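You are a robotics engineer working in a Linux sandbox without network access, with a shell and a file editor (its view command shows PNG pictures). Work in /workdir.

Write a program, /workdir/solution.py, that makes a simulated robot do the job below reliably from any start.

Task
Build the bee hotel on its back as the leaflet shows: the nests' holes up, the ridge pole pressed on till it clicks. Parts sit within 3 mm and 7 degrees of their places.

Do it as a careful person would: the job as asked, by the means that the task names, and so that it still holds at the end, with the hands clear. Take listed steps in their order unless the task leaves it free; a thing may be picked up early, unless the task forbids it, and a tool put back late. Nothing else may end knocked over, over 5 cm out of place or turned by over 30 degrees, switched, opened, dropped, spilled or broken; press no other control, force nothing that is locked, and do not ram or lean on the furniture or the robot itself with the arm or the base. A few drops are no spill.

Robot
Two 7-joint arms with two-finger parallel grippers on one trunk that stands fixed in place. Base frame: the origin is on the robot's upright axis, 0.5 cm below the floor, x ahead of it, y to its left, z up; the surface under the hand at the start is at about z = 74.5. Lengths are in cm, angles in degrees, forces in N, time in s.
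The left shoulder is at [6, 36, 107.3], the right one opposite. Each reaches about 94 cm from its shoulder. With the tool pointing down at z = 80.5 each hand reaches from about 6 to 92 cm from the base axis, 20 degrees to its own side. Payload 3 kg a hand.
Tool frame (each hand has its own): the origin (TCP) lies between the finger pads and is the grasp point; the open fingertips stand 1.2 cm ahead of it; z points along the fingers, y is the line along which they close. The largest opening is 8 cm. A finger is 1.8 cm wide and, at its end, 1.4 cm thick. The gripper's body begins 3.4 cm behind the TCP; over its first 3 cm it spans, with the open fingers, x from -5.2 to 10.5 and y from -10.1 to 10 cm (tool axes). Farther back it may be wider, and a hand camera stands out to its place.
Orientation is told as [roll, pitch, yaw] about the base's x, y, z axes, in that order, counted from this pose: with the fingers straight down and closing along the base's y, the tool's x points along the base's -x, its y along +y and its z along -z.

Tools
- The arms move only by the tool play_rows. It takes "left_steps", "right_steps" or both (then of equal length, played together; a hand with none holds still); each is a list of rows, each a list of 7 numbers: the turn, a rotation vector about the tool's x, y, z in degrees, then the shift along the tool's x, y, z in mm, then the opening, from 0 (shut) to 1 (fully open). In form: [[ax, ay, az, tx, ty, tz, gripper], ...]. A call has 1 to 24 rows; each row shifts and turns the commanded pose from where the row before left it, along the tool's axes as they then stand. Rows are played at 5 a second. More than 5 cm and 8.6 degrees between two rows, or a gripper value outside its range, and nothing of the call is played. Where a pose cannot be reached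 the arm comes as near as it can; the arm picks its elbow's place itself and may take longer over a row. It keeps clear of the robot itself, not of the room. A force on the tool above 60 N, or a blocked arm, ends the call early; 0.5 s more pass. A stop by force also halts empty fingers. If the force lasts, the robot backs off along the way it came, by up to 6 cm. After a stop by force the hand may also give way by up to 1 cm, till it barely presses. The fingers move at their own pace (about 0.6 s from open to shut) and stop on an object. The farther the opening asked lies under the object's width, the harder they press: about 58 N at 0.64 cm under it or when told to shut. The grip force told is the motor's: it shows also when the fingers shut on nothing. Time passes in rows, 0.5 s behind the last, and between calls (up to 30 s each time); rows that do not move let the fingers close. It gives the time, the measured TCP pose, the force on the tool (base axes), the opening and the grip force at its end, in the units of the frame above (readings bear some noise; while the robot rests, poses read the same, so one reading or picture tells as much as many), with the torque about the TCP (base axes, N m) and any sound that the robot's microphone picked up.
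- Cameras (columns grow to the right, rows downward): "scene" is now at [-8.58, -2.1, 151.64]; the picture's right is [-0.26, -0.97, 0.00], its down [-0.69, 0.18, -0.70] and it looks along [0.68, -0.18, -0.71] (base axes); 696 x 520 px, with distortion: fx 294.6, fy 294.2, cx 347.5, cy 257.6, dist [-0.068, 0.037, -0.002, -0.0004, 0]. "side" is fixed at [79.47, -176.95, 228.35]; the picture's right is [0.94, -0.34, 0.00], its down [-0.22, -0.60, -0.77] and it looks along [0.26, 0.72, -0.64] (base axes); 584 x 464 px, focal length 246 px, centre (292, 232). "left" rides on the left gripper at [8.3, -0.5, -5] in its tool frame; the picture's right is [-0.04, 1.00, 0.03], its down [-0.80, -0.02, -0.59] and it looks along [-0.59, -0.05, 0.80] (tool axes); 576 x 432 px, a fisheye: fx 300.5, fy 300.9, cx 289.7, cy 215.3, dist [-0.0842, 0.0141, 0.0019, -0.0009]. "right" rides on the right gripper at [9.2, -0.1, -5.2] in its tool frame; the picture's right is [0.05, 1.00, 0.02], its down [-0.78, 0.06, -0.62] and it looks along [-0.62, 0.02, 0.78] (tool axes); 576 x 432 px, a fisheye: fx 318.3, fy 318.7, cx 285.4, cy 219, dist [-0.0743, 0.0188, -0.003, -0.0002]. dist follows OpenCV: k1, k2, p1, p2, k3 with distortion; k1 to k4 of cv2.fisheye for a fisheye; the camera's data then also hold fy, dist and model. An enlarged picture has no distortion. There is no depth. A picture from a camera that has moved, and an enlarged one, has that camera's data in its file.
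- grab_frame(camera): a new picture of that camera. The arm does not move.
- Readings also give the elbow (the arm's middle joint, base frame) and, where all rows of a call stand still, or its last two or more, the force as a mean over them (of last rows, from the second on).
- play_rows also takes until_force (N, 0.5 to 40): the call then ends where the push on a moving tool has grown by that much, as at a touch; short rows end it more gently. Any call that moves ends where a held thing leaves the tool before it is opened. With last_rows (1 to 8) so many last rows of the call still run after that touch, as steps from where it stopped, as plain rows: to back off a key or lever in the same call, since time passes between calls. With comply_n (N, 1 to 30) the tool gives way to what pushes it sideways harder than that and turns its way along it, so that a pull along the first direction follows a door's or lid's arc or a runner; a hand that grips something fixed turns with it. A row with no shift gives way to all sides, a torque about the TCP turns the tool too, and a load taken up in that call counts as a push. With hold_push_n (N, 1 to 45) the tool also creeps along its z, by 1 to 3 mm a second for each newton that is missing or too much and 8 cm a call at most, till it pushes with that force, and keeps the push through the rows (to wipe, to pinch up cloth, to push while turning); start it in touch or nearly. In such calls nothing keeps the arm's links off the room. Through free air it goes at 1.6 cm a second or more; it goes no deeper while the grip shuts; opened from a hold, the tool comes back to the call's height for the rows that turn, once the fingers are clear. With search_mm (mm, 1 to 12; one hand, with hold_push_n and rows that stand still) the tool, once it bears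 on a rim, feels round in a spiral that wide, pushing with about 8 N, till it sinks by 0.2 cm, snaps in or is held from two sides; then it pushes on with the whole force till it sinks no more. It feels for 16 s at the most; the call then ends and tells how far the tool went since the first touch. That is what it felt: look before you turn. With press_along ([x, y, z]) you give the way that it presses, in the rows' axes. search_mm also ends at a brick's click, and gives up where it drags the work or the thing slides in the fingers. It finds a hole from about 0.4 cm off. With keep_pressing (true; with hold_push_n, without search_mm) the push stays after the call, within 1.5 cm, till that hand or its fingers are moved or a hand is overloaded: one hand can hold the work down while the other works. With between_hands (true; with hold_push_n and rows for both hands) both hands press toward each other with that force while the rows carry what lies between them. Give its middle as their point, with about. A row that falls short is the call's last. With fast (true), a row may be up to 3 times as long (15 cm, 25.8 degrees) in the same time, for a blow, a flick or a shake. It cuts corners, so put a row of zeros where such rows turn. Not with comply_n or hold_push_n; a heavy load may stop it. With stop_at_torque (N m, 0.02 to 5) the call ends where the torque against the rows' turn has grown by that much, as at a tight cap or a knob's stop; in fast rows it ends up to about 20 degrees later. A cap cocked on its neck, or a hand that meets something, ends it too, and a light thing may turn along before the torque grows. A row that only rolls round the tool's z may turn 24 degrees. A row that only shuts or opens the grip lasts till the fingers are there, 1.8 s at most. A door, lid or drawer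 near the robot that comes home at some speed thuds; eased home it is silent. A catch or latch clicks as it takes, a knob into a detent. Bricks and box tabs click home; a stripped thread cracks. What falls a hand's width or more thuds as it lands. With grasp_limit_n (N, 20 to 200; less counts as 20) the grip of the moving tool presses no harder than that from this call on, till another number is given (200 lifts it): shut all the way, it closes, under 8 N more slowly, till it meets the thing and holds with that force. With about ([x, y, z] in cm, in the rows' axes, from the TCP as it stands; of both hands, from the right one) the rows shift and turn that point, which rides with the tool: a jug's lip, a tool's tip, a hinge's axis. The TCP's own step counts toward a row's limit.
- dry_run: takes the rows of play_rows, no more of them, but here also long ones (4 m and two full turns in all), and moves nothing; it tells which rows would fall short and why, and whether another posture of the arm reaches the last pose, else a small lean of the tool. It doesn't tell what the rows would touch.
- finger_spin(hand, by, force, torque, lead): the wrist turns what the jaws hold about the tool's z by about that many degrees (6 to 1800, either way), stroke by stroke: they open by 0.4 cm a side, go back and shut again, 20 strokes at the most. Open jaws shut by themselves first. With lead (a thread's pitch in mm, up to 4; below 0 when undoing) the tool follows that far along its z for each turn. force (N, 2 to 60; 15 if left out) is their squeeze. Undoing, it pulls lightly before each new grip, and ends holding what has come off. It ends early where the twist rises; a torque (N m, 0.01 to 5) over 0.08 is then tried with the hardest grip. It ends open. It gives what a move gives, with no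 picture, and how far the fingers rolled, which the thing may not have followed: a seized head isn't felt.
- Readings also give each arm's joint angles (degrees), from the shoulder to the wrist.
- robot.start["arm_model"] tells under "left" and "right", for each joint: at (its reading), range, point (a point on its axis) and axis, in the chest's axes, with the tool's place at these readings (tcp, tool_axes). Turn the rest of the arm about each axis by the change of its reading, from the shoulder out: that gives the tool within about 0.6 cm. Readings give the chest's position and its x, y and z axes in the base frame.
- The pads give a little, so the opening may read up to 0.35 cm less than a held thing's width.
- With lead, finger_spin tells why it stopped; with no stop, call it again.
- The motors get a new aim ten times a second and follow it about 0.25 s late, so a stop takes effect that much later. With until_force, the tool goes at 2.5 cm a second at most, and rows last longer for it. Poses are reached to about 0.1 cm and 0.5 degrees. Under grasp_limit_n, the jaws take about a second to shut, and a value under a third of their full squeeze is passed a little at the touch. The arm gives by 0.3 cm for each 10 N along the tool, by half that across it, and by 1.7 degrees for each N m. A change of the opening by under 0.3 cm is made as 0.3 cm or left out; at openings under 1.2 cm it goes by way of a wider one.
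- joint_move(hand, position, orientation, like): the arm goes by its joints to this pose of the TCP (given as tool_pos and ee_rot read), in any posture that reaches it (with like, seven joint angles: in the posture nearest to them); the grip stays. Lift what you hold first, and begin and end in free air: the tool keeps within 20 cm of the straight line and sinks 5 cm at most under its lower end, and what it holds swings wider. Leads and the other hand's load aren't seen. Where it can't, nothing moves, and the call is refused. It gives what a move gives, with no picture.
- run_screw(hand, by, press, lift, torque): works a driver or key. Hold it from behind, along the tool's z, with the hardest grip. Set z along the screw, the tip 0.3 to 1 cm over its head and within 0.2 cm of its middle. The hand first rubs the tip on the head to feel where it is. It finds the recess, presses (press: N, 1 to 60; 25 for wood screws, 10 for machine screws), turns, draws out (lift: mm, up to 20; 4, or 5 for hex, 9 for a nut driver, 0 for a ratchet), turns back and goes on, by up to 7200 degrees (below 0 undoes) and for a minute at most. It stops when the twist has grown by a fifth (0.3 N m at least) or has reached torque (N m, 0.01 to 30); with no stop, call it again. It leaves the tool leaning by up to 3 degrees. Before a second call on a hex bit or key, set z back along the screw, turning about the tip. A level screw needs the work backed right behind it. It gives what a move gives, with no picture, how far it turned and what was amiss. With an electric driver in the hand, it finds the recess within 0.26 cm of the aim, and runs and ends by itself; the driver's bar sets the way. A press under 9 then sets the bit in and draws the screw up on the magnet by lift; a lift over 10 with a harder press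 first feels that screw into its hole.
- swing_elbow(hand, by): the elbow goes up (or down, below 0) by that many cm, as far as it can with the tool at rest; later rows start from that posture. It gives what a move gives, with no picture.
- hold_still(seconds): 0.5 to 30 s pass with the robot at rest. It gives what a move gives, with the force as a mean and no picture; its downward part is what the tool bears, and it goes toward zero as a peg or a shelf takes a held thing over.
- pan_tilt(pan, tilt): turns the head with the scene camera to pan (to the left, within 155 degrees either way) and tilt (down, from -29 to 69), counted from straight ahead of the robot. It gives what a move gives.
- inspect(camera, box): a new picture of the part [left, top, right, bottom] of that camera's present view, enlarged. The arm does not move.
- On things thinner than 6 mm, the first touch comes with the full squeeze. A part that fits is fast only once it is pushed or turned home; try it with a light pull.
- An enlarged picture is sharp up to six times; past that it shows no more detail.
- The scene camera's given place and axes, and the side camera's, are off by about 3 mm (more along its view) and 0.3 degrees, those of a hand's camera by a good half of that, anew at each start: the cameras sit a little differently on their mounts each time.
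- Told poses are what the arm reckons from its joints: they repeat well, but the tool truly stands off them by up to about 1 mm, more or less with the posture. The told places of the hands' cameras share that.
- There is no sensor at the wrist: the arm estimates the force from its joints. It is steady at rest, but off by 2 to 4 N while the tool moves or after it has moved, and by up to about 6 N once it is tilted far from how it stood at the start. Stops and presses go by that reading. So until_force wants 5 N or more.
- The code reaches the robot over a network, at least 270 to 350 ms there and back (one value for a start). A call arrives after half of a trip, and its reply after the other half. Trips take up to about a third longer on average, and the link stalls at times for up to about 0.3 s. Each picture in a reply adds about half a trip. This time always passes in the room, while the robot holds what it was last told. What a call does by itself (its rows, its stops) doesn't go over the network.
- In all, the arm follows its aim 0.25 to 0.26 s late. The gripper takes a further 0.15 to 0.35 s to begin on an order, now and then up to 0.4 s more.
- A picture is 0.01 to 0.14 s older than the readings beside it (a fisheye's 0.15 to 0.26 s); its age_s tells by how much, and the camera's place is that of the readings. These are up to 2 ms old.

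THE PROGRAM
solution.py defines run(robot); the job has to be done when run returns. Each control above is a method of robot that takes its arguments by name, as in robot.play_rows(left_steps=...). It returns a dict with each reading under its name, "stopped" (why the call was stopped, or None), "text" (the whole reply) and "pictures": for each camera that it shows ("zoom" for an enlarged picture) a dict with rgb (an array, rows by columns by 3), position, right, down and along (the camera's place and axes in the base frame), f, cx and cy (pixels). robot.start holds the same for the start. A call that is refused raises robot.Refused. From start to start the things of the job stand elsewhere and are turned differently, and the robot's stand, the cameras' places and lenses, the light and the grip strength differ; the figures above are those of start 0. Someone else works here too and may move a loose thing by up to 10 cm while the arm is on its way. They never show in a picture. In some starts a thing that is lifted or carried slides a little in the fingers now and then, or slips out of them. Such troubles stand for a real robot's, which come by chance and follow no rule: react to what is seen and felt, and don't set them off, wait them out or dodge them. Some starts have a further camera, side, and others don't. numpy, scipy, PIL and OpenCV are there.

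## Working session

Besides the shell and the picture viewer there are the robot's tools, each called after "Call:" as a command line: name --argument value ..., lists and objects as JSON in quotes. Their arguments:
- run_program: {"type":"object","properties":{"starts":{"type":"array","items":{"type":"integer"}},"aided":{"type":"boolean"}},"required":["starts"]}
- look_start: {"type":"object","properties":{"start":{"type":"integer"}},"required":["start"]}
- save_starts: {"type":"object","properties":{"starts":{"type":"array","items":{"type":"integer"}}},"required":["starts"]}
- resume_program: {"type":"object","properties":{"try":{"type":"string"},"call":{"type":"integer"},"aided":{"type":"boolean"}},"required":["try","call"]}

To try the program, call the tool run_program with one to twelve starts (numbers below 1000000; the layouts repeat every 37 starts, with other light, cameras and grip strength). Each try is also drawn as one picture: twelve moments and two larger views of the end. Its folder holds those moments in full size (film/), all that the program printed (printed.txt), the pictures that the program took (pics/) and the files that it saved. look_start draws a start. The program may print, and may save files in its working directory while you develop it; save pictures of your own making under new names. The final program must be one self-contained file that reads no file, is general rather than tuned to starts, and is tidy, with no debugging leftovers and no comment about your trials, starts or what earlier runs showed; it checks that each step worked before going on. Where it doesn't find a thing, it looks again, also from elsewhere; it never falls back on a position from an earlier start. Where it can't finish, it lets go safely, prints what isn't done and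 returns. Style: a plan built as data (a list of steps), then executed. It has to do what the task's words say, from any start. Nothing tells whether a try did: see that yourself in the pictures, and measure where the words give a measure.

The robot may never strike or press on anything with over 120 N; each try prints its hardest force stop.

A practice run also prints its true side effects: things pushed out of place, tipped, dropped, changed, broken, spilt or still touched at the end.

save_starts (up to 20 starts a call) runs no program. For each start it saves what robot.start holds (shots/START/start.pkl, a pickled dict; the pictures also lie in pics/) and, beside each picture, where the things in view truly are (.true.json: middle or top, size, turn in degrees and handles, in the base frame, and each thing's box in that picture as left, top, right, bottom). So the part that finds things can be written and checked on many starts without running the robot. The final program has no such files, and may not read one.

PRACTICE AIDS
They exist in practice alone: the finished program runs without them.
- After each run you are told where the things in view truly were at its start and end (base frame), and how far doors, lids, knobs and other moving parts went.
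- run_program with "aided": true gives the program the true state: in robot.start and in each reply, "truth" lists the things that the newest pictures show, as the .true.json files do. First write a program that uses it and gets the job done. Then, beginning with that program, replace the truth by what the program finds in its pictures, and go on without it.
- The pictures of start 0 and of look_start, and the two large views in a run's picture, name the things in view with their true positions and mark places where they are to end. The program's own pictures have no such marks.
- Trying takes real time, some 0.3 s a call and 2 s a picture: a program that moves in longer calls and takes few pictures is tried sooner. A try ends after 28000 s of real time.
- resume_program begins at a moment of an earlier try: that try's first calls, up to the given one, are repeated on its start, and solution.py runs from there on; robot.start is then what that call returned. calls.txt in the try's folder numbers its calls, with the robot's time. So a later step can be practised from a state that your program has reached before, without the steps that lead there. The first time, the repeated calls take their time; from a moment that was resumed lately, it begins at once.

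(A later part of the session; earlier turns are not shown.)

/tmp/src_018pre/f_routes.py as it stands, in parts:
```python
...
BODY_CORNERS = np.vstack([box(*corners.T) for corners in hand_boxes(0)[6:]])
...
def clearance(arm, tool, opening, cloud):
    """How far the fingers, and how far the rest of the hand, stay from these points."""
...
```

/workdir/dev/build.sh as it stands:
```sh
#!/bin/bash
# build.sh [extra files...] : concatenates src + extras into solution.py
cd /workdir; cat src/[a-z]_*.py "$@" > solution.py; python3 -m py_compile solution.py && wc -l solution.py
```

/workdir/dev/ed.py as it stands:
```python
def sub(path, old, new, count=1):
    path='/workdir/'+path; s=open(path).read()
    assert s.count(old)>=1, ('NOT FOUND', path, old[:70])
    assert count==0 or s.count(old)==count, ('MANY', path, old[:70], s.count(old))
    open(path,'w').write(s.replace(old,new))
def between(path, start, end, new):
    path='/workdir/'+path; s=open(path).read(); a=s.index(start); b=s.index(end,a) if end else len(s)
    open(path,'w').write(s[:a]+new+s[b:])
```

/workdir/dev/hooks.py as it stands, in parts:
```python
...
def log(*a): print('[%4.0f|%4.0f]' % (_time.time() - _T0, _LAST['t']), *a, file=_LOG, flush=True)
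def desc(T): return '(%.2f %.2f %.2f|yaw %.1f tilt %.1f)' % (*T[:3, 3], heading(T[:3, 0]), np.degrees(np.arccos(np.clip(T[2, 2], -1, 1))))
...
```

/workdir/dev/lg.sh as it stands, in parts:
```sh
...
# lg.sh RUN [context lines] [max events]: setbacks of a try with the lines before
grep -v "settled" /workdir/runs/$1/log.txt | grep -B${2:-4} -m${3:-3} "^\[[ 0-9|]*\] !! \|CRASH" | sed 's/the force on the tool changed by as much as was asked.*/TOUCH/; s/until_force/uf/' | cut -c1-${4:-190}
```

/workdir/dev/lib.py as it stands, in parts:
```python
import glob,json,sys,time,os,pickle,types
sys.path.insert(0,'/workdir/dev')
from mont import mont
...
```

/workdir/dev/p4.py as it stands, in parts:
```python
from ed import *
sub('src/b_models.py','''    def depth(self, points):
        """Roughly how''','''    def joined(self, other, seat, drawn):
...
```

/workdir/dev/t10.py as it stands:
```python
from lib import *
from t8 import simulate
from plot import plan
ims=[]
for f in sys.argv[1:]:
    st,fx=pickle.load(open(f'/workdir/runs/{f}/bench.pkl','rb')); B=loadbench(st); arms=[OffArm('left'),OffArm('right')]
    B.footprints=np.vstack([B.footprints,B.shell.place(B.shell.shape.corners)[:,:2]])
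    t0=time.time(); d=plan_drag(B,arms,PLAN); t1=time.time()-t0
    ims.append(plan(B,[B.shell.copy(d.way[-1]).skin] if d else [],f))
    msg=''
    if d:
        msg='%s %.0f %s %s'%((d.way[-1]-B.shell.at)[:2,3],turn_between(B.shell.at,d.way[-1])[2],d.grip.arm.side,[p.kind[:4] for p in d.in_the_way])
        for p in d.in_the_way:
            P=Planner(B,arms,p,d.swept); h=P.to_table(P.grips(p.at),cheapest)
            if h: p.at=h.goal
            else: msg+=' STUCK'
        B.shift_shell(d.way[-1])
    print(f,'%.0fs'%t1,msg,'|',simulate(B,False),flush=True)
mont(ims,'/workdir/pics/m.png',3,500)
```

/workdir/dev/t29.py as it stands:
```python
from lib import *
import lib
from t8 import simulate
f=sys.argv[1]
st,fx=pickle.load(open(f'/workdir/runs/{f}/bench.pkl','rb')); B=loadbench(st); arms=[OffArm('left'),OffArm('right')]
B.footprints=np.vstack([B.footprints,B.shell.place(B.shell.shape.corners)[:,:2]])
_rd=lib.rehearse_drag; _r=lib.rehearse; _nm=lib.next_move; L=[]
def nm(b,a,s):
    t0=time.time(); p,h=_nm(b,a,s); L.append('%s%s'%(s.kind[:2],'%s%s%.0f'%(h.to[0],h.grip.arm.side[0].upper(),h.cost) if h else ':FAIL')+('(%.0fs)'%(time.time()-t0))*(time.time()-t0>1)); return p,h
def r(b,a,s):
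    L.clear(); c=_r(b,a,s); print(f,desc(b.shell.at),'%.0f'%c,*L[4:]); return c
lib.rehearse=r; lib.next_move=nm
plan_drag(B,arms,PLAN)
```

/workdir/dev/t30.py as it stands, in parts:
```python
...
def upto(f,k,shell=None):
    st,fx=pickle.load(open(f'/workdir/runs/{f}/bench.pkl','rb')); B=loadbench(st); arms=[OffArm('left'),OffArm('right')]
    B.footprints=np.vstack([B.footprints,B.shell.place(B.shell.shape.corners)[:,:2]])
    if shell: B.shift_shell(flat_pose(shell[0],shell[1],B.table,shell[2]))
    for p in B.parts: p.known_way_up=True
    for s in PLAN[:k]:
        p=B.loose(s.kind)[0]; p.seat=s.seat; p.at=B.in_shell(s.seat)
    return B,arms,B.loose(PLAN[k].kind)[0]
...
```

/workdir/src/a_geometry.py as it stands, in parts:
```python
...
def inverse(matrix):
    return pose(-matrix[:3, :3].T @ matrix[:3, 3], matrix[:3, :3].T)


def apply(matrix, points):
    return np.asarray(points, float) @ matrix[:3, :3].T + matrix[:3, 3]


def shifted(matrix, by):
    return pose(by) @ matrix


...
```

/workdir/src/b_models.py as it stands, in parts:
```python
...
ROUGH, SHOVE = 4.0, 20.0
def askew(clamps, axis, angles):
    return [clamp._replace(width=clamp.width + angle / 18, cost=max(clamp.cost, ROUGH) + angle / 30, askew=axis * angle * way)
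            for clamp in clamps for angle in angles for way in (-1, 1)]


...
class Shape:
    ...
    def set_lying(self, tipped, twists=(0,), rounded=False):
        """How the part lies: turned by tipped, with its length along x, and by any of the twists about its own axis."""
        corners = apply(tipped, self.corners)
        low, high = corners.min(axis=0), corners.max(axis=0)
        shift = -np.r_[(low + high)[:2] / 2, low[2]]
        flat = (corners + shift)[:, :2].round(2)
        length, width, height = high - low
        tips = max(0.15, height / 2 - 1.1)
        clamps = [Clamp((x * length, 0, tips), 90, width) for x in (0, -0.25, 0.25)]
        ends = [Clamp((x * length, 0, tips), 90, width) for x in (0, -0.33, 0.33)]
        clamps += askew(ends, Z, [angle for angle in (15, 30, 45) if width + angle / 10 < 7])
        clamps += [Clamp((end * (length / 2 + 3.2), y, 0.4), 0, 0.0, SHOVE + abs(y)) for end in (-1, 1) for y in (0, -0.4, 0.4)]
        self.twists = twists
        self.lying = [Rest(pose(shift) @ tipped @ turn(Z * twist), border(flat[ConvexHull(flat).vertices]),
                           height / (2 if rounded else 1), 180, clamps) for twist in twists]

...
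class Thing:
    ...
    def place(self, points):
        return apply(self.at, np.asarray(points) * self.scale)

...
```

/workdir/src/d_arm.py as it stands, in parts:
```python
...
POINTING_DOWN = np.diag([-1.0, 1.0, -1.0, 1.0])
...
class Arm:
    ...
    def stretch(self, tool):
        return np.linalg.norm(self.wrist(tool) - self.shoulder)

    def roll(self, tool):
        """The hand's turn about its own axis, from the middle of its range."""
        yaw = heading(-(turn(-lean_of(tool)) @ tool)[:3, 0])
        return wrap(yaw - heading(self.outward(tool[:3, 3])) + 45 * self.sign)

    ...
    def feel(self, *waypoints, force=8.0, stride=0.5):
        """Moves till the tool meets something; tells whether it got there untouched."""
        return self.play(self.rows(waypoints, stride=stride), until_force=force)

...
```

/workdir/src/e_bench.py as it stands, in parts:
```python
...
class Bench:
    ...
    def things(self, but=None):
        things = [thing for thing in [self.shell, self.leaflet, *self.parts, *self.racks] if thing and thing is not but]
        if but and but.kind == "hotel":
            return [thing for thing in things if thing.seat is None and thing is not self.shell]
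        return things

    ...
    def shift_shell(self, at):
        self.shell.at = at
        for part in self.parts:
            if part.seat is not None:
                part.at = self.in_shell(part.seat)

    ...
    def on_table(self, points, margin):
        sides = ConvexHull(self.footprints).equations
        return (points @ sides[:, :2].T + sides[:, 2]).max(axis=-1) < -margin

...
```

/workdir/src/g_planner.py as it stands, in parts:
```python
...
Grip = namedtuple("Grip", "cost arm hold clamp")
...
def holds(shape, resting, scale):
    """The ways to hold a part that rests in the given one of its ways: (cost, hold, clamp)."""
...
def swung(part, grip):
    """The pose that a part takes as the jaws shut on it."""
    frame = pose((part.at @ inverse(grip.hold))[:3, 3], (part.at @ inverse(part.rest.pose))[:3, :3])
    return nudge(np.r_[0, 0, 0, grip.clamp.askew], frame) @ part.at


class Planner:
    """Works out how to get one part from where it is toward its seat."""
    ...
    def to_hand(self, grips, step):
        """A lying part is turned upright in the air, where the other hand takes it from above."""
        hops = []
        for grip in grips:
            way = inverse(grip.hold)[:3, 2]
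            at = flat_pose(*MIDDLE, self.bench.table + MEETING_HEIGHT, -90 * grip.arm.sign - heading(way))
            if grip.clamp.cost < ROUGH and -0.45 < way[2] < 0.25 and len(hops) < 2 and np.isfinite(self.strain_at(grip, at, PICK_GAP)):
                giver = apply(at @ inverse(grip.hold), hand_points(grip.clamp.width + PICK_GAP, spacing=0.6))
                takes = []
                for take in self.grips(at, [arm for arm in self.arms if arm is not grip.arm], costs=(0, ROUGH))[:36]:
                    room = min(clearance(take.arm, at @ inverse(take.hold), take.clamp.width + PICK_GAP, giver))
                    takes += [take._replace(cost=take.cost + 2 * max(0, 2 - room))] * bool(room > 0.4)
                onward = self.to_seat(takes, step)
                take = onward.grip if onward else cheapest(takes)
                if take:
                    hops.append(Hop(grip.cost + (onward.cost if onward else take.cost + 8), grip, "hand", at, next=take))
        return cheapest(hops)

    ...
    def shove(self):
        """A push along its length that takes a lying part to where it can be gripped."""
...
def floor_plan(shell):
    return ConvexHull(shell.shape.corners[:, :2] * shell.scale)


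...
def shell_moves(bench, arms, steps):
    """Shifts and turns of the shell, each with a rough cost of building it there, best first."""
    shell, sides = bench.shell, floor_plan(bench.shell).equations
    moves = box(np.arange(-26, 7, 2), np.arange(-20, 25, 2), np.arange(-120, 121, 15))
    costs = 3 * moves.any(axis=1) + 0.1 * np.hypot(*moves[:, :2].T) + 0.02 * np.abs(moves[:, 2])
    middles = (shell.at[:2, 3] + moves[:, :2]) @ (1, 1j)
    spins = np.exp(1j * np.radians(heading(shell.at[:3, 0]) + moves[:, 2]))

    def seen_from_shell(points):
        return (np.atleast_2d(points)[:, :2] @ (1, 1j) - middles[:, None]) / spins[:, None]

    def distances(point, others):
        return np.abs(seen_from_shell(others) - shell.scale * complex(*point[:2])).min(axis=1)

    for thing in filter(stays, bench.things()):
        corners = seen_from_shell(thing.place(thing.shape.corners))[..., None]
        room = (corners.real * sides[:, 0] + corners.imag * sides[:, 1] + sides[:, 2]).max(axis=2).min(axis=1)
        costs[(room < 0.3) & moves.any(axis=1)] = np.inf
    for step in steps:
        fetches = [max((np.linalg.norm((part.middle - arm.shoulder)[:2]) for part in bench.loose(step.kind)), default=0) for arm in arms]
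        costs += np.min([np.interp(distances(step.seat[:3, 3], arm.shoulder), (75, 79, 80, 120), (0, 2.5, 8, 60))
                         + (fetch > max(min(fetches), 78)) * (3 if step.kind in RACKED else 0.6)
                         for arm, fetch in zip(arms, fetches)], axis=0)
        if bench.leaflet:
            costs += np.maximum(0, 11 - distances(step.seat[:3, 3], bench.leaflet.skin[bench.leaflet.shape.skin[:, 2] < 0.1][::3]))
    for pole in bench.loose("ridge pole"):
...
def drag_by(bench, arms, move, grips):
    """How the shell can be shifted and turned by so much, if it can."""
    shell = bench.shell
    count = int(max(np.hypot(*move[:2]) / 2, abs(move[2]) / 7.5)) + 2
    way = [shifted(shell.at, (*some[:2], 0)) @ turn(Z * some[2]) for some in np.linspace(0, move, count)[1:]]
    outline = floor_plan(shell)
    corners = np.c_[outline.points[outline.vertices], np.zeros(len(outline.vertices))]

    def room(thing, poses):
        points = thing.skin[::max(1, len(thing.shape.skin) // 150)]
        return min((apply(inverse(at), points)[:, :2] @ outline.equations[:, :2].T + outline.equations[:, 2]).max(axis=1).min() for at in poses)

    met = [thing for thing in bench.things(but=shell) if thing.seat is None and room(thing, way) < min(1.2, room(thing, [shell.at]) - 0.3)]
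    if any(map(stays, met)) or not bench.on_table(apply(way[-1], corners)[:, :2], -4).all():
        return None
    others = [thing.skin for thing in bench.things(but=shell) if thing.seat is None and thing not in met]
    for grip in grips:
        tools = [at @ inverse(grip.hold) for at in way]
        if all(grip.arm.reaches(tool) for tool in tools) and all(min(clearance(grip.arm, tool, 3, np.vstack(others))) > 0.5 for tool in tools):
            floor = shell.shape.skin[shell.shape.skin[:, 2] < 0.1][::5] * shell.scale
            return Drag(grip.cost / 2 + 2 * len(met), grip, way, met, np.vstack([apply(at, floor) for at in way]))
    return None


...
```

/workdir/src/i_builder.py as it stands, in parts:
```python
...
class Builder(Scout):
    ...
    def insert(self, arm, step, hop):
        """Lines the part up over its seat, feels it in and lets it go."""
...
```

```bash
cd /workdir; cat > /tmp/e8.py <<'EOF'
import sys; sys.path.insert(0,'/workdir/dev')
from ed import *
P='src/g_planner.py'
sub(P,'take.cost + 8)','take.cost + 14)')
sub(P,'''    for thing in filter(stays, bench.things()):
''','''    corners = middles[:, None] + spins[:, None] * (outline.points[outline.vertices] @ (1, 1j))
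    costs[~bench.on_table(np.dstack([corners.real, corners.imag]), -4).all(axis=1)] = np.inf
    for thing in filter(stays, bench.things()):
''')
sub(P,'''    shell, sides = bench.shell, floor_plan(bench.shell).equations
''','''    shell, outline = bench.shell, floor_plan(bench.shell)
''')
sub(P,'''        corners = seen_from_shell(thing.place(thing.shape.corners))[..., None]
        room = (corners.real * sides[:, 0] + corners.imag * sides[:, 1] + sides[:, 2]).max(axis=2).min(axis=1)
''','''        corners = seen_from_shell(thing.place(thing.shape.corners))
        room = np.max([corners.real * x + corners.imag * y + offset for x, y, offset in outline.equations], axis=0).min(axis=1)
''')
sub(P,'''    corners = np.c_[outline.points[outline.vertices], np.zeros(len(outline.vertices))]
''','')
sub(P,''' or not bench.on_table(apply(way[-1], corners)[:, :2], -4).all():''',':')
EOF
python3 /tmp/e8.py; dev/build.sh dev/hooks.py; cd dev; cat > t31.py <<'EOF'
from t30 import *
B,arms,p=upto('L/10',16); B.shift_shell(shifted(B.shell.at,(-10,6,0))); P=Planner(B,arms,p); print(p.middle,desc(B.leaflet.at),desc(B.shell.at))
for c,h,cl in holds(p.shape,p.resting,p.scale):
    T=p.at@inverse(h)
    if cl.cost==SHOVE:
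        for a in arms:
            if a.stretch(T)<73: print(a.side,cl.tips[0],desc(T@POINTING_DOWN),'%.1f %.0f'%(a.stretch(T),a.roll(T)),np.array(clearance(a,T,1.4,P.cloud)))
print(P.shove())
EOF
python3 t31.py | cut -c1-200 & python3 t10.py L/1 L/21; wait
```

```text
2051 solution.py
[85.8   5.8  75.52] (88.09 -16.41 74.39 | yaw -11.2 tilt 0.5) (61.21 -11.51 74.40 | yaw -8.0 tilt 0.0)
right -7.3500000000000005 (85.83 -1.64 76.01 | yaw 0.3 tilt 24.0) 72.8 -68 [2.   0.55]
left -7.3500000000000005 (85.83 -1.64 76.05 | yaw 0.3 tilt 33.0) 72.8 71 [ 2.   -0.17]
right -7.3500000000000005 (85.83 -1.64 76.05 | yaw 0.3 tilt 33.0) 71.4 -68 [ 2.   -0.22]
left -7.3500000000000005 (85.83 -1.64 76.05 | yaw 0.3 tilt 41.0) 72.0 71 [ 2.   -2.69]
right -7.3500000000000005 (85.83 -1.64 76.05 | yaw 0.3 tilt 41.0) 70.6 -68 [ 2.   -2.15]
right -7.3500000000000005 (85.83 -1.64 76.01 | yaw -179.7 tilt 24.0) 72.8 112 [2.   0.63]
left -7.3500000000000005 (85.83 -1.64 76.05 | yaw -179.7 tilt 33.0) 72.8 -109 [ 2.   -0.17]
right -7.3500000000000005 (85.83 -1.64 76.05 | yaw -179.7 tilt 33.0) 71.4 112 [ 2.   -0.22]
left -7.3500000000000005 (85.83 -1.64 76.05 | yaw -179.7 tilt 41.0) 72.0 -109 [ 2.   -2.69]
right -7.3500000000000005 (85.83 -1.64 76.05 | yaw -179.7 tilt 41.0) 70.6 112 [ 2.   -2.15]
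left 7.3500000000000005 (85.77 13.24 75.91 | yaw 0.3 tilt 12.0) 71.4 61 [2. 0.]
left 7.3500000000000005 (85.77 13.24 76.01 | yaw 0.3 tilt 24.0) 68.6 61 [2. 0.]
left 7.3500000000000005 (85.77 13.24 76.05 | yaw 0.3 tilt 33.0) 67.2 61 [2. 0.]
left 7.3500000000000005 (85.77 13.24 76.05 | yaw 0.3 tilt 41.0) 66.5 61 [2. 0.]
left 7.3500000000000005 (85.77 13.24 75.91 | yaw -179.7 tilt 12.0) 71.4 -119 [2. 2.]
left 7.3500000000000005 (85.77 13.24 76.01 | yaw -179.7 tilt 24.0) 68.6 -119 [2.   1.81]
left 7.3500000000000005 (85.77 13.24 76.05 | yaw -179.7 tilt 33.0) 67.2 -119 [2.   1.09]
left 7.3500000000000005 (85.77 13.24 76.05 | yaw -179.7 tilt 41.0) 66.5 -119 [2.   0.31]
None
L/1 32s [-10.  -6.] 105 right ['cane', 'dril'] | neR3 ga>t20~ gaL4 ri>t20~ ri>h1
L/21 12s  | gaR5 ri>t10 ri>h2
```

```bash
cd /workdir; python3 - <<'EOF'
import sys; sys.path.insert(0,'/workdir/dev')
from ed import *
sub('src/b_models.py','''0.4), 0, 0.0, SHOVE + abs(y)) for end in (-1, 1) for y in (0, -0.4, 0.4)]''','''0.4), yaw, 0.0, SHOVE + abs(y) + abs(yaw) / 30)
                   for end in (-1, 1) for y, yaw in ((0, 0), (-0.4, 0), (0.4, 0), (0, -30), (0, 30))]''')
EOF
cd dev; cat > t31.py <<'EOF'
from t30 import *
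B,arms,p=upto('L/10',16); B.shift_shell(shifted(B.shell.at,(-10,6,0))); P=Planner(B,arms,p); a=arms[0]
for c,h,cl in holds(p.shape,p.resting,p.scale):
    T=p.at@inverse(h)
    if a.stretch(T)<72.3 and cl.tips[0]<5 and abs(a.roll(T))<150: print(a.side,'%.1f'%cl.tips[0],cl.askew[2],desc(T@POINTING_DOWN),'%.1f %.0f'%(a.stretch(T),a.roll(T)),np.array(clearance(a,T,cl.width+1.4,P.cloud)),'%.1f'%P.room(swung(p,Grip(0,a,h,cl))),'%.1f'%(apply(T,BODY_CORNERS)[:,2].min()-B.table))
EOF
python3 t31.py | cut -c1-200 | head -40
```

```text
left 0.0 30.0 (85.80 5.80 76.01 | yaw -59.7 tilt 24.0) 72.2 6 [2. 0.] 3.0 -0.2
left 0.0 30.0 (85.80 5.80 76.05 | yaw -59.7 tilt 33.0) 71.0 6 [2. 0.] 3.0 -1.9
left 0.0 30.0 (85.80 5.80 76.05 | yaw -59.7 tilt 41.0) 70.3 6 [2. 0.] 3.0 -3.4
left 0.0 45.0 (85.80 5.80 76.01 | yaw -44.7 tilt 24.0) 71.2 21 [2. 0.] 2.5 -0.2
left 0.0 45.0 (85.80 5.80 76.05 | yaw -44.7 tilt 33.0) 69.9 21 [2. 0.] 2.5 -1.9
left 0.0 45.0 (85.80 5.80 76.05 | yaw -44.7 tilt 41.0) 69.1 21 [2. 0.] 2.5 -3.4
left -2.7 45.0 (85.81 3.03 76.01 | yaw -44.7 tilt 24.0) 72.2 23 [2. 0.] inf -0.2
left -2.7 45.0 (85.81 3.03 76.05 | yaw -44.7 tilt 33.0) 70.8 23 [2. 0.] inf -1.9
left -2.7 45.0 (85.81 3.03 76.05 | yaw -44.7 tilt 41.0) 70.0 23 [2. 0.] inf -3.4
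left 2.7 15.0 (85.79 8.57 76.05 | yaw -74.7 tilt 33.0) 72.0 -11 [2.   0.73] inf -1.9
left 2.7 15.0 (85.79 8.57 76.05 | yaw -74.7 tilt 41.0) 71.6 -11 [2.   0.19] inf -3.4
left 2.7 30.0 (85.79 8.57 76.01 | yaw -59.7 tilt 24.0) 71.4 4 [2. 0.] 1.7 -0.2
left 2.7 30.0 (85.79 8.57 76.05 | yaw -59.7 tilt 33.0) 70.2 4 [2. 0.] 1.7 -1.9
left 2.7 30.0 (85.79 8.57 76.05 | yaw -59.7 tilt 41.0) 69.6 4 [2. 0.] 1.7 -3.4
left 2.7 45.0 (85.79 8.57 76.01 | yaw -44.7 tilt 24.0) 70.4 19 [2. 0.] 0.7 -0.2
left 2.7 45.0 (85.79 8.57 76.05 | yaw -44.7 tilt 33.0) 69.1 19 [2. 0.] 0.7 -1.9
left 2.7 45.0 (85.79 8.57 76.05 | yaw -44.7 tilt 41.0) 68.3 19 [2. 0.] 0.7 -3.4
left -7.4 0.0 (85.83 -1.64 76.05 | yaw 0.3 tilt 41.0) 72.0 71 [ 2.   -2.69] inf -3.4
left -7.4 0.0 (85.83 -1.64 76.05 | yaw -179.7 tilt 41.0) 72.0 -109 [ 2.   -2.69] inf 0.9
left -7.4 0.0 (85.43 -1.64 76.05 | yaw 0.3 tilt 41.0) 71.7 71 [ 2.   -2.79] inf -3.4
left -7.4 0.0 (85.43 -1.64 76.05 | yaw -179.7 tilt 41.0) 71.7 -109 [ 2.   -2.79] inf 0.9
left -7.4 0.0 (85.83 -1.64 76.05 | yaw -29.7 tilt 33.0) 72.1 41 [2. 0.] inf -1.9
left -7.4 0.0 (85.83 -1.64 76.05 | yaw -29.7 tilt 41.0) 71.3 41 [2. 0.] inf -3.4
left -7.4 0.0 (85.83 -1.64 76.05 | yaw 150.3 tilt 33.0) 72.1 -139 [2.   1.67] inf 1.8
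left -7.4 0.0 (85.83 -1.64 76.05 | yaw 150.3 tilt 41.0) 71.3 -139 [2.   0.16] inf 0.9
```

```bash
cd /workdir; dev/build.sh dev/hooks.py; cd dev; python3 t29.py L/10 | sed 's/ 7[0-9]\.[0-9]* | / /; s/ tilt 0.0//' | cut -c1-170 & python3 t10.py L/30 L/6 L/13; wait
```

```text
2052 solution.py
L/30 13s  | gaL6 ri>t9 ri>h0
L/10 (71.21 -17.51 yaw -8.0) 124 gatL17 gasR4(1s) rosL3 rosL0 ri:FAIL
L/10 (61.21 -11.51 yaw -8.0) 114 gatL17 gasR4 rosL0 rosL0 ri:FAIL(1s)
L/10 (57.21 -15.51 yaw -8.0) 56 gatL17 gasR4(1s) rosL0 rosL0 risL40(1s) ritL20(1s) rihR1
L/10 (61.21 -11.51 yaw 22.0) 54 gatL17 gasR4 rosL0 rosL0 risL40(2s) ritL14(1s) rihR0
L/10 (55.21 -9.51 yaw -8.0) 54 gatL17 gasR4 rosL0 rosL0 risL40(2s) ritL17 rihR0
L/10 (53.21 -19.51 yaw -8.0) 58 gatL17 gasR4(1s) rosL0 rosL0 risL40(1s) ritL19(1s) rihR4(2s)
L/6 16s [-10.   0.] 15 left ['dril'] | drR10 gaL4 ri>h7 riR4
L/13 17s [-4. -4.] 75 right ['cane', 'cane'] | drR8 ga>t16~ gaR5 ri>h2
```

Call:
run_program --starts '[191,186,195,199,196,206]'

```text
start 191: the program ran to its end; ended at 1482 s after 759 calls; force stops 0; side effects: none; picture: runs/020_start191/film.png
truly, at the start (base frame, cm): bee hotel shell middle [76.2, 7.3, 77.4], turned -98.0 degrees; slotted divider middle [69.7, 29.9, 77.5], turned -68.0 degrees; slotted divider middle [66.0, 28.4, 77.5], turned 112.0 degrees; slotted divider middle [62.2, 26.8, 77.5], turned 112.0 degrees; slotted divider middle [58.5, 25.3, 77.5], turned -68.0 degrees; drilled log middle [60.0, 1.3, 77.7], turned -69.0 degrees; cane bundle middle [80.7, -12.4, 77.7], turned 149.0 degrees; drilled log middle [65.6, -21.3, 77.7], turned -63.0 degrees; cane bundle middle [80.8, -21.9, 77.7], turned -96.0 degrees; slotted nest block middle [73.5, -30.6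, 77.7], turned -107.0 degrees; cane bundle middle [70.4, -12.5, 77.7], turned 107.0 degrees; drilled log middle [90.2, -10.0, 77.7], turned -115.0 degrees; cane bundle middle [72.9, -39.3, 77.7], turned 41.0 degrees; drilled log middle [64.0, -8.8, 77.7], turned 68.0 degrees; gable block middle [81.4, 49.6, 76.7], turned 64.0 degrees; roof board middle [52.0, 47.8, 79.1], turned 94.0 degrees
truly, at the end (base frame, cm): bee hotel shell middle [68.0, 10.5, 77.4], turned -69.0 degrees; slotted divider middle [63.9, 11.5, 78.1], turned 21.0 degrees; slotted divider middle [65.6, 6.9, 78.1], turned 21.0 degrees; slotted divider middle [67.0, 10.1, 78.1], turned 111.0 degrees; slotted divider middle [62.5, 8.3, 78.1], turned -69.0 degrees; drilled log middle [90.2, 13.0, 76.5], turned -7.0 degrees; cane bundle middle [66.5, 4.7, 79.1], turned 98.0 degrees; drilled log middle [58.6, 12.0, 79.1], turned 81.0 degrees; cane bundle middle [69.3, 10.9, 79.1], turned -56.0 degrees; slotted nest block middle [64.7, 9.2, 79.1], turned 21.0 degrees; cane bundle middle [60.4, 7.5, 79.1], turned 96.0 degrees; drilled log middle [61.9, 3.0, 79.1], turned -69.0 degrees; cane bundle middle [63.0, 13.8, 79.1], turned -158.0 degrees; drilled log middle [67.6, 15.4, 79.1], turned -32.0 degrees; gable block middle [81.4, 49.6, 76.7], turned 64.0 degrees; roof board middle [52.0, 47.8, 79.1], turned 94.0 degrees
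Stopped, as no drilled log is to be had. Not built in: drilled log, gable block, roof board, roof board, ridge pole.

start 186: the program ran to its end; ended at 1567 s after 828 calls; force stops 0; side effects: none; picture: runs/020_start186/film.png
truly, at the start (base frame, cm): bee hotel shell middle [74.9, -11.2, 77.1], turned -112.0 degrees; slotted divider middle [79.3, 9.2, 77.2], turned -91.0 degrees; slotted divider middle [71.4, 9.3, 77.2], turned 89.0 degrees; slotted divider middle [75.3, 9.3, 77.2], turned 89.0 degrees; slotted divider middle [67.4, 9.3, 77.2], turned -91.0 degrees; drilled log middle [78.0, -56.4, 77.4], turned 58.0 degrees; cane bundle middle [56.1, -3.2, 77.4], turned 41.0 degrees; drilled log middle [63.9, -40.0, 77.4], turned 165.0 degrees; cane bundle middle [76.1, -31.8, 77.4], turned -40.0 degrees; slotted nest block middle [86.1, -50.5, 77.4], turned 129.0 degrees; cane bundle middle [66.7, -30.7, 77.4], turned -143.0 degrees; drilled log middle [82.2, -38.3, 77.4], turned -90.0 degrees; cane bundle middle [61.4, -32.3, 77.4], turned -30.0 degrees; drilled log middle [57.4, -21.9, 77.4], turned -94.0 degrees; gable block middle [77.1, 22.2, 76.4], turned 179.0 degrees; roof board middle [77.3, 31.3, 78.7], turned 101.0 degrees
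truly, at the end (base frame, cm): bee hotel shell middle [65.9, -9.3, 77.1], turned -111.0 degrees; slotted divider middle [60.4, -7.2, 77.8], turned -111.0 degrees; slotted divider middle [64.8, -8.9, 77.8], turned 69.0 degrees; slotted divider middle [63.5, -5.9, 77.8], turned 159.0 degrees; slotted divider middle [61.8, -10.3, 77.8], turned -21.0 degrees; drilled log middle [68.7, -5.3, 78.8], turned -19.0 degrees; cane bundle middle [60.9, -12.5, 78.8], turned -65.0 degrees; drilled log middle [56.5, -10.8, 78.8], turned 71.0 degrees; cane bundle middle [58.2, -6.4, 78.8], turned -170.0 degrees; slotted nest block middle [62.6, -8.1, 78.8], turned 69.0 degrees; cane bundle middle [67.0, -9.7, 78.8], turned 147.0 degrees; drilled log middle [65.4, -14.2, 78.8], turned -83.0 degrees; cane bundle middle [64.3, -3.5, 78.8], turned -125.0 degrees; drilled log middle [59.9, -2.1, 78.8], turned -109.0 degrees; gable block middle [72.1, -11.7, 77.8], turned -111.0 degrees; roof board middle [70.2, -17.1, 79.3], turned 38.0 degrees
Stopped, as no ridge pole is to be had. Not built in: ridge pole.

start 195: the program ran to its end; ended at 1517 s after 725 calls; force stops 0; side effects: none; picture: runs/020_start195/film.png
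truly, at the start (base frame, cm): bee hotel shell middle [71.7, -14.0, 77.4], turned -8.0 degrees; slotted divider middle [74.7, 11.5, 77.5], turned 85.0 degrees; slotted divider middle [70.7, 11.9, 77.5], turned 85.0 degrees; slotted divider middle [66.6, 12.2, 77.5], turned 85.0 degrees; slotted divider middle [62.6, 12.6, 77.5], turned 85.0 degrees; drilled log middle [66.1, -32.1, 77.7], turned 166.0 degrees; cane bundle middle [83.7, -42.4, 77.7], turned -135.0 degrees; drilled log middle [51.1, -37.0, 77.7], turned -133.0 degrees; cane bundle middle [42.8, -39.2, 77.7], turned 170.0 degrees; slotted nest block middle [48.9, -8.6, 77.7], turned 174.0 degrees; cane bundle middle [57.5, -47.5, 77.7], turned 84.0 degrees; drilled log middle [47.8, -17.1, 77.7], turned -141.0 degrees; cane bundle middle [67.7, -56.0, 77.7], turned 134.0 degrees; drilled log middle [52.1, -30.0, 77.7], turned -33.0 degrees; gable block middle [90.8, 17.6, 76.7], turned 47.0 degrees; roof board middle [64.9, 28.7, 79.1], turned 104.0 degrees
truly, at the end (base frame, cm): bee hotel shell middle [61.8, -8.1, 77.4], turned -8.0 degrees; slotted divider middle [61.0, -14.0, 78.1], turned 172.0 degrees; slotted divider middle [61.6, -9.3, 78.1], turned 172.0 degrees; slotted divider middle [58.9, -11.3, 78.1], turned 82.0 degrees; slotted divider middle [63.7, -12.0, 78.1], turned 82.0 degrees; drilled log middle [66.9, -7.4, 79.1], turned 110.0 degrees; cane bundle middle [56.6, -10.9, 79.1], turned -141.0 degrees; drilled log middle [57.1, -6.2, 79.1], turned -129.0 degrees; cane bundle middle [66.2, -12.4, 79.1], turned 114.0 degrees; slotted nest block middle [61.4, -11.6, 79.1], turned 172.0 degrees; cane bundle middle [62.0, -7.0, 79.1], turned 48.0 degrees; drilled log middle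 [55.8, -15.7, 79.1], turned -157.0 degrees; cane bundle middle [60.5, -16.5, 79.1], turned 117.0 degrees; drilled log middle [65.5, -17.1, 79.1], turned -37.0 degrees; gable block middle [62.7, -1.5, 78.1], turned -8.0 degrees; roof board middle [68.6, -2.1, 79.7], turned 141.0 degrees
Stopped, as the left arm fell short. Not built in: ridge pole.

start 199: the program ran to its end; ended at 2510 s after 1380 calls; force stops 0; side effects: bh ridge was dropped, not set down; picture: runs/020_start199/film.png
truly, at the start (base frame, cm): bee hotel shell middle [68.6, 1.5, 77.5], turned -158.0 degrees; slotted divider middle [49.4, 16.4, 77.6], turned 112.0 degrees; slotted divider middle [53.0, 17.9, 77.6], turned 112.0 degrees; slotted divider middle [56.6, 19.4, 77.6], turned 112.0 degrees; slotted divider middle [60.2, 20.8, 77.6], turned 112.0 degrees; drilled log middle [59.9, -31.3, 77.8], turned 39.0 degrees; cane bundle middle [46.7, 4.5, 77.8], turned 119.0 degrees; drilled log middle [63.5, -24.2, 77.8], turned 160.0 degrees; cane bundle middle [92.9, -35.9, 77.8], turned -72.0 degrees; slotted nest block middle [86.0, -19.4, 77.8], turned -43.0 degrees; cane bundle middle [74.3, -46.3, 77.8], turned -108.0 degrees; drilled log middle [65.8, -39.5, 77.8], turned -71.0 degrees; cane bundle middle [51.2, -4.1, 77.8], turned 158.0 degrees; drilled log middle [76.2, -18.2, 77.8], turned -33.0 degrees; gable block middle [68.7, 36.5, 76.8], turned -55.0 degrees; roof board middle [49.0, 35.1, 79.1], turned 48.0 degrees
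truly, at the end (base frame, cm): bee hotel shell middle [62.1, -2.0, 77.5], turned 157.0 degrees; slotted divider middle [64.3, 3.2, 78.1], turned 157.0 degrees; slotted divider middle [62.6, -1.0, 78.1], turned 157.0 degrees; slotted divider middle [61.3, 2.0, 78.1], turned 67.0 degrees; slotted divider middle [65.6, 0.2, 78.1], turned 67.0 degrees; drilled log middle [57.3, -1.4, 79.1], turned -54.0 degrees; cane bundle middle [59.1, 2.9, 79.1], turned -83.0 degrees; drilled log middle [60.9, 7.2, 79.1], turned -85.0 degrees; cane bundle middle [67.8, -0.7, 79.1], turned 66.0 degrees; slotted nest block middle [63.5, 1.1, 79.1], turned -23.0 degrees; cane bundle middle [65.1, 5.3, 79.1], turned 172.0 degrees; drilled log middle [66.0, -5.0, 79.1], turned 39.0 degrees; cane bundle middle [61.6, -3.0, 79.1], turned 22.0 degrees; drilled log middle [69.6, 3.4, 79.1], turned -146.0 degrees; gable block middle [59.6, -8.1, 78.1], turned 157.0 degrees; roof board middle [64.8, -10.4, 79.7], turned 8.0 degrees
Stopped, as no ridge pole is to be had. Not built in: ridge pole.

start 196: the program ran to its end; ended at 2091 s after 1017 calls; force stops 0; side effects: bh roof0 on the floor; bh roof0 was dropped, not set down; picture: runs/020_start196/film.png
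truly, at the start (base frame, cm): bee hotel shell middle [74.9, -15.1, 76.3], turned -75.0 degrees; slotted divider middle [67.1, 12.0, 76.4], turned 78.0 degrees; slotted divider middle [78.6, 9.5, 76.4], turned 78.0 degrees; slotted divider middle [74.8, 10.3, 76.4], turned 78.0 degrees; slotted divider middle [70.9, 11.1, 76.4], turned 78.0 degrees; drilled log middle [63.3, -36.0, 76.6], turned 95.0 degrees; cane bundle middle [82.3, -42.3, 76.6], turned -21.0 degrees; drilled log middle [87.6, -31.3, 76.6], turned 163.0 degrees; cane bundle middle [74.2, -33.8, 76.6], turned 90.0 degrees; slotted nest block middle [69.6, -51.0, 76.6], turned -82.0 degrees; cane bundle middle [57.6, -13.8, 76.6], turned 87.0 degrees; drilled log middle [56.3, -28.7, 76.6], turned 123.0 degrees; cane bundle middle [56.0, -50.9, 76.6], turned -21.0 degrees; drilled log middle [92.2, -49.4, 76.6], turned -31.0 degrees; gable block middle [89.8, 10.6, 75.6], turned -122.0 degrees; roof board middle [67.4, 30.1, 77.9], turned 69.0 degrees
truly, at the end (base frame, cm): bee hotel shell middle [68.3, -11.5, 76.3], turned 179.0 degrees; slotted divider middle [66.0, -8.0, 76.9], turned 89.0 degrees; slotted divider middle [70.6, -8.1, 76.9], turned 89.0 degrees; slotted divider middle [68.3, -10.4, 76.9], turned 179.0 degrees; slotted divider middle [68.4, -5.7, 76.9], turned -1.0 degrees; drilled log middle [73.0, -3.5, 77.9], turned 149.0 degrees; cane bundle middle [68.1, -12.8, 77.9], turned 29.0 degrees; drilled log middle [63.6, -3.3, 77.9], turned 117.0 degrees; cane bundle middle [63.8, -8.0, 77.9], turned 166.0 degrees; slotted nest block middle [68.3, -8.0, 77.9], turned -1.0 degrees; cane bundle middle [68.3, -3.3, 77.9], turned 153.0 degrees; drilled log middle [72.8, -12.9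, 77.9], turned -149.0 degrees; cane bundle middle [73.0, -8.0, 77.9], turned 29.0 degrees; drilled log middle [63.6, -12.8, 77.9], turned 28.0 degrees; gable block middle [57.6, -8.1, 76.0], turned 86.0 degrees; roof board middle [51.8, 50.0, 3.1], turned 180.0 degrees
Stopped, as the roof board did not get down to its seat. Not built in: roof board, ridge pole.

start 206: the program ran to its end; ended at 1069 s after 507 calls; force stops 0; side effects: none; picture: runs/020_start206/film.png
truly, at the start (base frame, cm): bee hotel shell middle [69.5, -28.4, 76.6], turned -84.0 degrees; slotted divider middle [58.8, -2.4, 76.7], turned 89.0 degrees; slotted divider middle [55.0, -2.3, 76.7], turned 89.0 degrees; slotted divider middle [51.3, -2.3, 76.7], turned 89.0 degrees; slotted divider middle [62.5, -2.5, 76.7], turned 89.0 degrees; drilled log middle [51.0, -21.0, 76.8], turned -165.0 degrees; cane bundle middle [61.0, -50.6, 76.8], turned -6.0 degrees; drilled log middle [50.6, -57.1, 76.8], turned 176.0 degrees; cane bundle middle [50.7, -37.0, 76.8], turned -100.0 degrees; slotted nest block middle [54.0, -43.2, 76.8], turned 112.0 degrees; cane bundle middle [74.3, -49.8, 76.8], turned 159.0 degrees; drilled log middle [66.3, -55.1, 76.8], turned -89.0 degrees; cane bundle middle [49.0, -31.2, 76.8], turned -90.0 degrees; drilled log middle [61.8, -41.8, 76.8], turned 103.0 degrees; gable block middle [73.8, -8.7, 75.9], turned -163.0 degrees; roof board middle [54.5, 14.9, 78.1], turned 81.0 degrees
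truly, at the end (base frame, cm): bee hotel shell middle [67.5, -26.5, 76.6], turned -85.0 degrees; slotted divider middle [66.5, -26.6, 77.2], turned 95.0 degrees; slotted divider middle [62.0, -27.0, 77.2], turned 95.0 degrees; slotted divider middle [64.0, -24.6, 77.2], turned 5.0 degrees; slotted divider middle [64.5, -29.0, 77.2], turned 6.0 degrees; drilled log middle [59.3, -22.7, 78.1], turned -114.0 degrees; cane bundle middle [63.9, -22.4, 78.1], turned -26.0 degrees; drilled log middle [68.3, -22.0, 78.1], turned 126.0 degrees; cane bundle middle [68.6, -26.5, 78.1], turned 151.0 degrees; slotted nest block middle [64.2, -26.8, 78.1], turned 95.0 degrees; cane bundle middle [59.7, -27.3, 78.1], turned 36.0 degrees; drilled log middle [69.1, -30.7, 78.1], turned 155.0 degrees; cane bundle middle [64.6, -31.3, 78.1], turned -143.0 degrees; drilled log middle [60.2, -31.7, 78.1], turned 36.0 degrees; gable block middle [73.8, -25.9, 77.2], turned -85.0 degrees; roof board middle [73.3, -20.4, 78.7], turned 125.0 degrees
The bee hotel is built.
```

```bash
cd /workdir; cat > dev/ev.sh <<'EOF'
#!/bin/bash
# ev.sh PREFIX [max]: the setbacks of each try of a batch, repeats folded
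for d in /workdir/runs/$1*; do echo "== $(basename $d)"; grep '\] !! \|CRASH' $d/log.txt | sed 's/^\[ *[0-9]*| *\([0-9]*\)\] !! [a-z_]* /\1 /; s/Setback //' | awk '{k=$0; sub(/^[0-9]* v[0-9]* /,"",k); if(k==p){printf " +%s",$2} else {printf "%s%s",(NR>1?"\n":""),$0}; p=k} END{print ""}' | cut -c1-170 | head -${2:-14}; done
EOF
chmod +x dev/ev.sh; dev/ev.sh 020 20
```

```text
== 020_start186
179 v26 Lost the shell is not where it should be
1154 v135 Lost no ridge pole is to be had +v145 +v155 +v165 +v175 +v185 +v195 +v205
== 020_start191
176 v24 Lost the drilled log slipped out of the fingers +v103
1055 v123 Lost no drilled log is to be had +v133 +v143 +v153 +v163 +v173 +v183 +v193
== 020_start195
462 v59 Lost the green divider slipped out of the fingers
606 v77 Lost the nest block is not where it should be
1055 v127 Lost the gable block slipped out of the fingers
1303 v157 the left arm fell short +v157 +v157 +v157 +v157 +v157 +v157 +v157
== 020_start196
523 v64 Lost the nest block slipped out of the fingers
698 v82 Lost the nest block is not where it should be +v94 +v106 +v118 +v130 +v142
1876 v202 Lost the hotel is not where it should be +v209
1938 v209 the roof board did not get down to its seat +v211
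1965 v213 Lost the hotel is not where it should be
1978 v213 the roof board did not get down to its seat
1984 v215 Lost the hotel is not where it should be
1996 v215 the roof board did not get down to its seat
2003 v217 Lost the hotel is not where it should be
2016 v217 the roof board did not get down to its seat
2022 v219 Lost the hotel is not where it should be
2036 v219 the roof board did not get down to its seat +v221
== 020_start199
509 v64 Lost the nest block is not where it should be
1163 v131 the fingers did not get down beside the ridge pole
1190 v133 Lost the ridge pole slipped out of the fingers
1415 v163 Lost no ridge pole is to be had +v193 +v223 +v253 +v283 +v313
== 020_start206
809 v107 Lost the roof board slipped out of the fingers
```

```bash
cd /workdir; f() { grep -v "settled\|unwind\|   ->" runs/$1/log.txt | grep -B$3 -A$4 -m1 "$2" | sed 's/^\[ *[0-9]*|/[/; s/until_force/uf/' | cut -c1-${5:-170}; echo; }; f 020_start186 "!! .* v26" 14 9; f 020_start186 "STEP \[16\]" 0 5; f 020_start191 "!! .* v103" 6 22
```

```text
[ 113] gauge right (71.70 -9.87 74.22|yaw -112.4 tilt 0.1) 0.9918 [-0.1  -0.04  0.1 ] [0.1 0.  0.1]
[ 113] survey done; missing {}
[ 113] drag ('(71.70 -9.87 74.22|yaw -112.4 tilt 0.1)', '(61.70 -9.87 74.22|yaw -112.4 tilt 0.1)', 'right', ['cane bundle'])
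[ 113]   aside cane bundle [56.04 -3.15 77.39]
[ 146]     play l 0  (34.03 58.00 113.19|yaw 0.0 tilt 0.0) F [-1.6 -0.4  0.2] open 8.0  
[ 150]   refit cane bundle v24 [-0.   -0.04 -0.04] [-0. -0. -1.] [0.99 1.   1.  ] 188
[ 154]     play r 12 {'uf': 8.0} (56.07 -3.19 79.89|yaw 146.6 tilt 0.2) F [-1.8 -2.4  0.2] open 5.31  
[ 156]     play r 0  (56.07 -3.19 79.89|yaw 146.6 tilt 0.2) F [-1.7 -2.3  0.2] open 3.81  
[ 161]     play l 0  (34.04 58.00 113.19|yaw 0.0 tilt 0.0) F [-1.4 -1.2  0.7] open 8.0  
[ 164]   refit cane bundle v25 [-0.07 -0.01 -0.07] [-0.1 -0.1  0.3] [0.96 0.99 0.99] 186
[ 169]     play r 9 {'uf': 6} (62.01 -26.04 79.89|yaw 125.4 tilt 0.3) F [-1.3 -0.4  3.7] open 3.81  
[ 169]   let go at (18.61 -2.83 -0.05|yaw 132.5 tilt 0.2) F [-1.3 -0.4  3.7]
[ 171]     play r 0  (62.01 -26.04 79.79|yaw 125.4 tilt 0.3) F [-1.   0.7  1.8] open 5.31  
[ 175]     play l 0  (34.03 57.98 113.21|yaw 0.0 tilt 0.0) F [-1.5 -1.8  0.6] open 8.0  
[ 179] !! refit v26 Lost the shell is not where it should be
[ 179] !!! RECOVER Lost the shell is not where it should be
[ 184]     play l 0  (34.03 57.98 113.21|yaw 0.0 tilt 0.0) F [-1.6 -0.5 -0.6] open 8.0  
[ 185]     play r 0  (78.48 -12.72 84.13|yaw 67.5 tilt 0.1) F [-1.9 -0.4  0.9] open 2.62  
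[ 215]     play l 0  (34.01 57.98 113.25|yaw 0.0 tilt 0.0) F [-1.4 -0.6 -0.4] open 8.0  
[ 221]     play l 0  (34.00 58.00 113.24|yaw 0.0 tilt 0.0) F [-1.5 -1.7 -0.2] open 8.0  
[ 226]     play l 0  (34.01 57.98 113.24|yaw 0.0 tilt 0.0) F [-1.4 -1.1 -0.2] open 8.0  
[ 231]     play l 0  (34.01 57.98 113.24|yaw 0.0 tilt 0.0) F [-0.8 -1.1  0.1] open 8.0  
[ 237]     play l 0  (34.03 57.99 113.24|yaw 0.0 tilt 0.0) F [-1.6 -2.1 -0.2] open 8.0  
[ 240] survey done; missing {}

[1131] STEP [16] ridge pole
[1141]   refit ridge pole v134 [-0.08  0.08 -0.14] [0.  0.  0.1] [0.94 1.   1.  ] 70
[1148]     play l 0  (33.97 57.95 113.12|yaw 0.1 tilt 0.3) F [-0.8  0.3  0.1] open 8.0  
[1154]   refit ridge pole v135 [-0.   -0.07  0.04] [-0.   0.   0.3] [0.76 1.   1.  ] 78
[1154]   bore True (84.91 8.10 75.23|yaw 95.7 tilt 90.0)
[1154]   hop [86.06  4.15 75.23] None

[ 866]     play r 0  (33.97 -58.01 113.48|yaw 0.0 tilt 0.0) F [-1.5  0.3  1.4] open 4.57  
[ 872]   refit drilled log v103 [-0.07  0.18  0.02] [ 0. -0.  0.] [0.71 1.   1.  ] 148
[ 877]     play l 11 {'uf': 8.0} (83.96 22.19 80.30|yaw 15.1 tilt 11.8) F [-3.   2.1  0.4] open 5.36  
[ 879]     play l 0  (83.98 22.19 80.31|yaw 15.1 tilt 11.8) F [-2.5  2.5  3.3] open 3.89  
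[ 880]   hop [83.89 22.18 80.25] ('seat', 'left', 'cost 1.1 short 0.70', 'pitch -12', '(4.80 -4.80 1.40|yaw 180.0 tilt 0.0)')
[ 883]     play r 0  (33.97 -58.01 113.48|yaw 0.0 tilt 0.0) F [-1.  -0.4  0.1] open 4.57  
[ 883] !! build v103 Lost the drilled log slipped out of the fingers
[ 883] !!! RECOVER Lost the drilled log slipped out of the fingers
[ 886]     play l 0  (81.77 21.33 89.41|yaw 11.9 tilt 11.8) F [-2.4  0.2 -1. ] open 3.33  
[ 889]     play r 0  (33.97 -58.01 113.48|yaw 0.0 tilt 0.1) F [-1.  -0.4  0. ] open 4.57  
[ 891]     play r 0  (33.97 -58.01 113.48|yaw 0.0 tilt 0.0) F [-0.8 -0.3  0.1] open 4.57  
[ 899]     play r 0  (33.97 -58.01 113.48|yaw 0.0 tilt 0.0) F [-1.1  0.1  0. ] open 4.57  
[ 904]     play r 0  (33.97 -58.01 113.48|yaw 0.0 tilt 0.1) F [-1.2  0.6  0.4] open 4.57  
[ 910]     play r 0  (33.97 -58.01 113.48|yaw 0.0 tilt 0.0) F [ 0.   0.4 -0.3] open 4.57  
[ 915]     play r 0  (33.98 -58.03 113.47|yaw 0.0 tilt 0.0) F [-0.8  0.3  1.1] open 4.57  
[ 938] survey done; missing {}
[ 938] STEP [10] drilled log
[ 953]     play r 0  (33.97 -58.00 113.47|yaw 0.1 tilt 0.3) F [-1.9  0.9  0.1] open 7.97  
[ 958]   refit drilled log v114 [0.01 0.01 0.07] [ 0.  -0.  -0.1] [0.47 1.   1.  ] 149
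[ 963]     play r 0  (33.99 -58.00 113.47|yaw 0.1 tilt 0.3) F [-0.4  1.6 -0.9] open 7.97  
[ 968]   refit drilled log v115 [ 0.14  0.08 -0.03] [ 0. -0. -1.] [0.82 0.99 1.  ] 71
[ 968]   bore True (90.84 16.27 76.48|yaw -7.7 tilt 90.0)
[ 968]   hop [90.4  13.08 76.48] None
[ 968]   hop [ 65.65 -21.58  77.75] ('seat', 'right', 'cost 0.5 short 0.35', 'pitch -0', '(4.80 -4.80 1.40|yaw 0.0 tilt 0.0)')
[ 977]     play l 0  (34.01 57.97 113.48|yaw -0.1 tilt 0.2) F [-1.4  1.7  1.2] open 8.01  
[ 982]   refit drilled log v116 [-0.01  0.27 -0.08] [-0.  -0.  -0.8] [0.91 1.   1.  ] 148
[ 986]     play r 12 {'uf': 8.0} (65.69 -21.30 80.32|yaw 9.5 tilt 0.1) F [-0.5  1.9  1.3] open 5.37  
[ 988]     play r 0  (65.69 -21.31 80.32|yaw 9.5 tilt 0.2) F [-0.5  1.9  1.6] open 3.89  
[ 990]   hop [ 65.65 -21.34  80.17] ('seat', 'right', 'cost 0.5 short 0.35', 'pitch 0', '(4.80 -4.80 1.40|yaw 0.0 tilt 0.0)')
```

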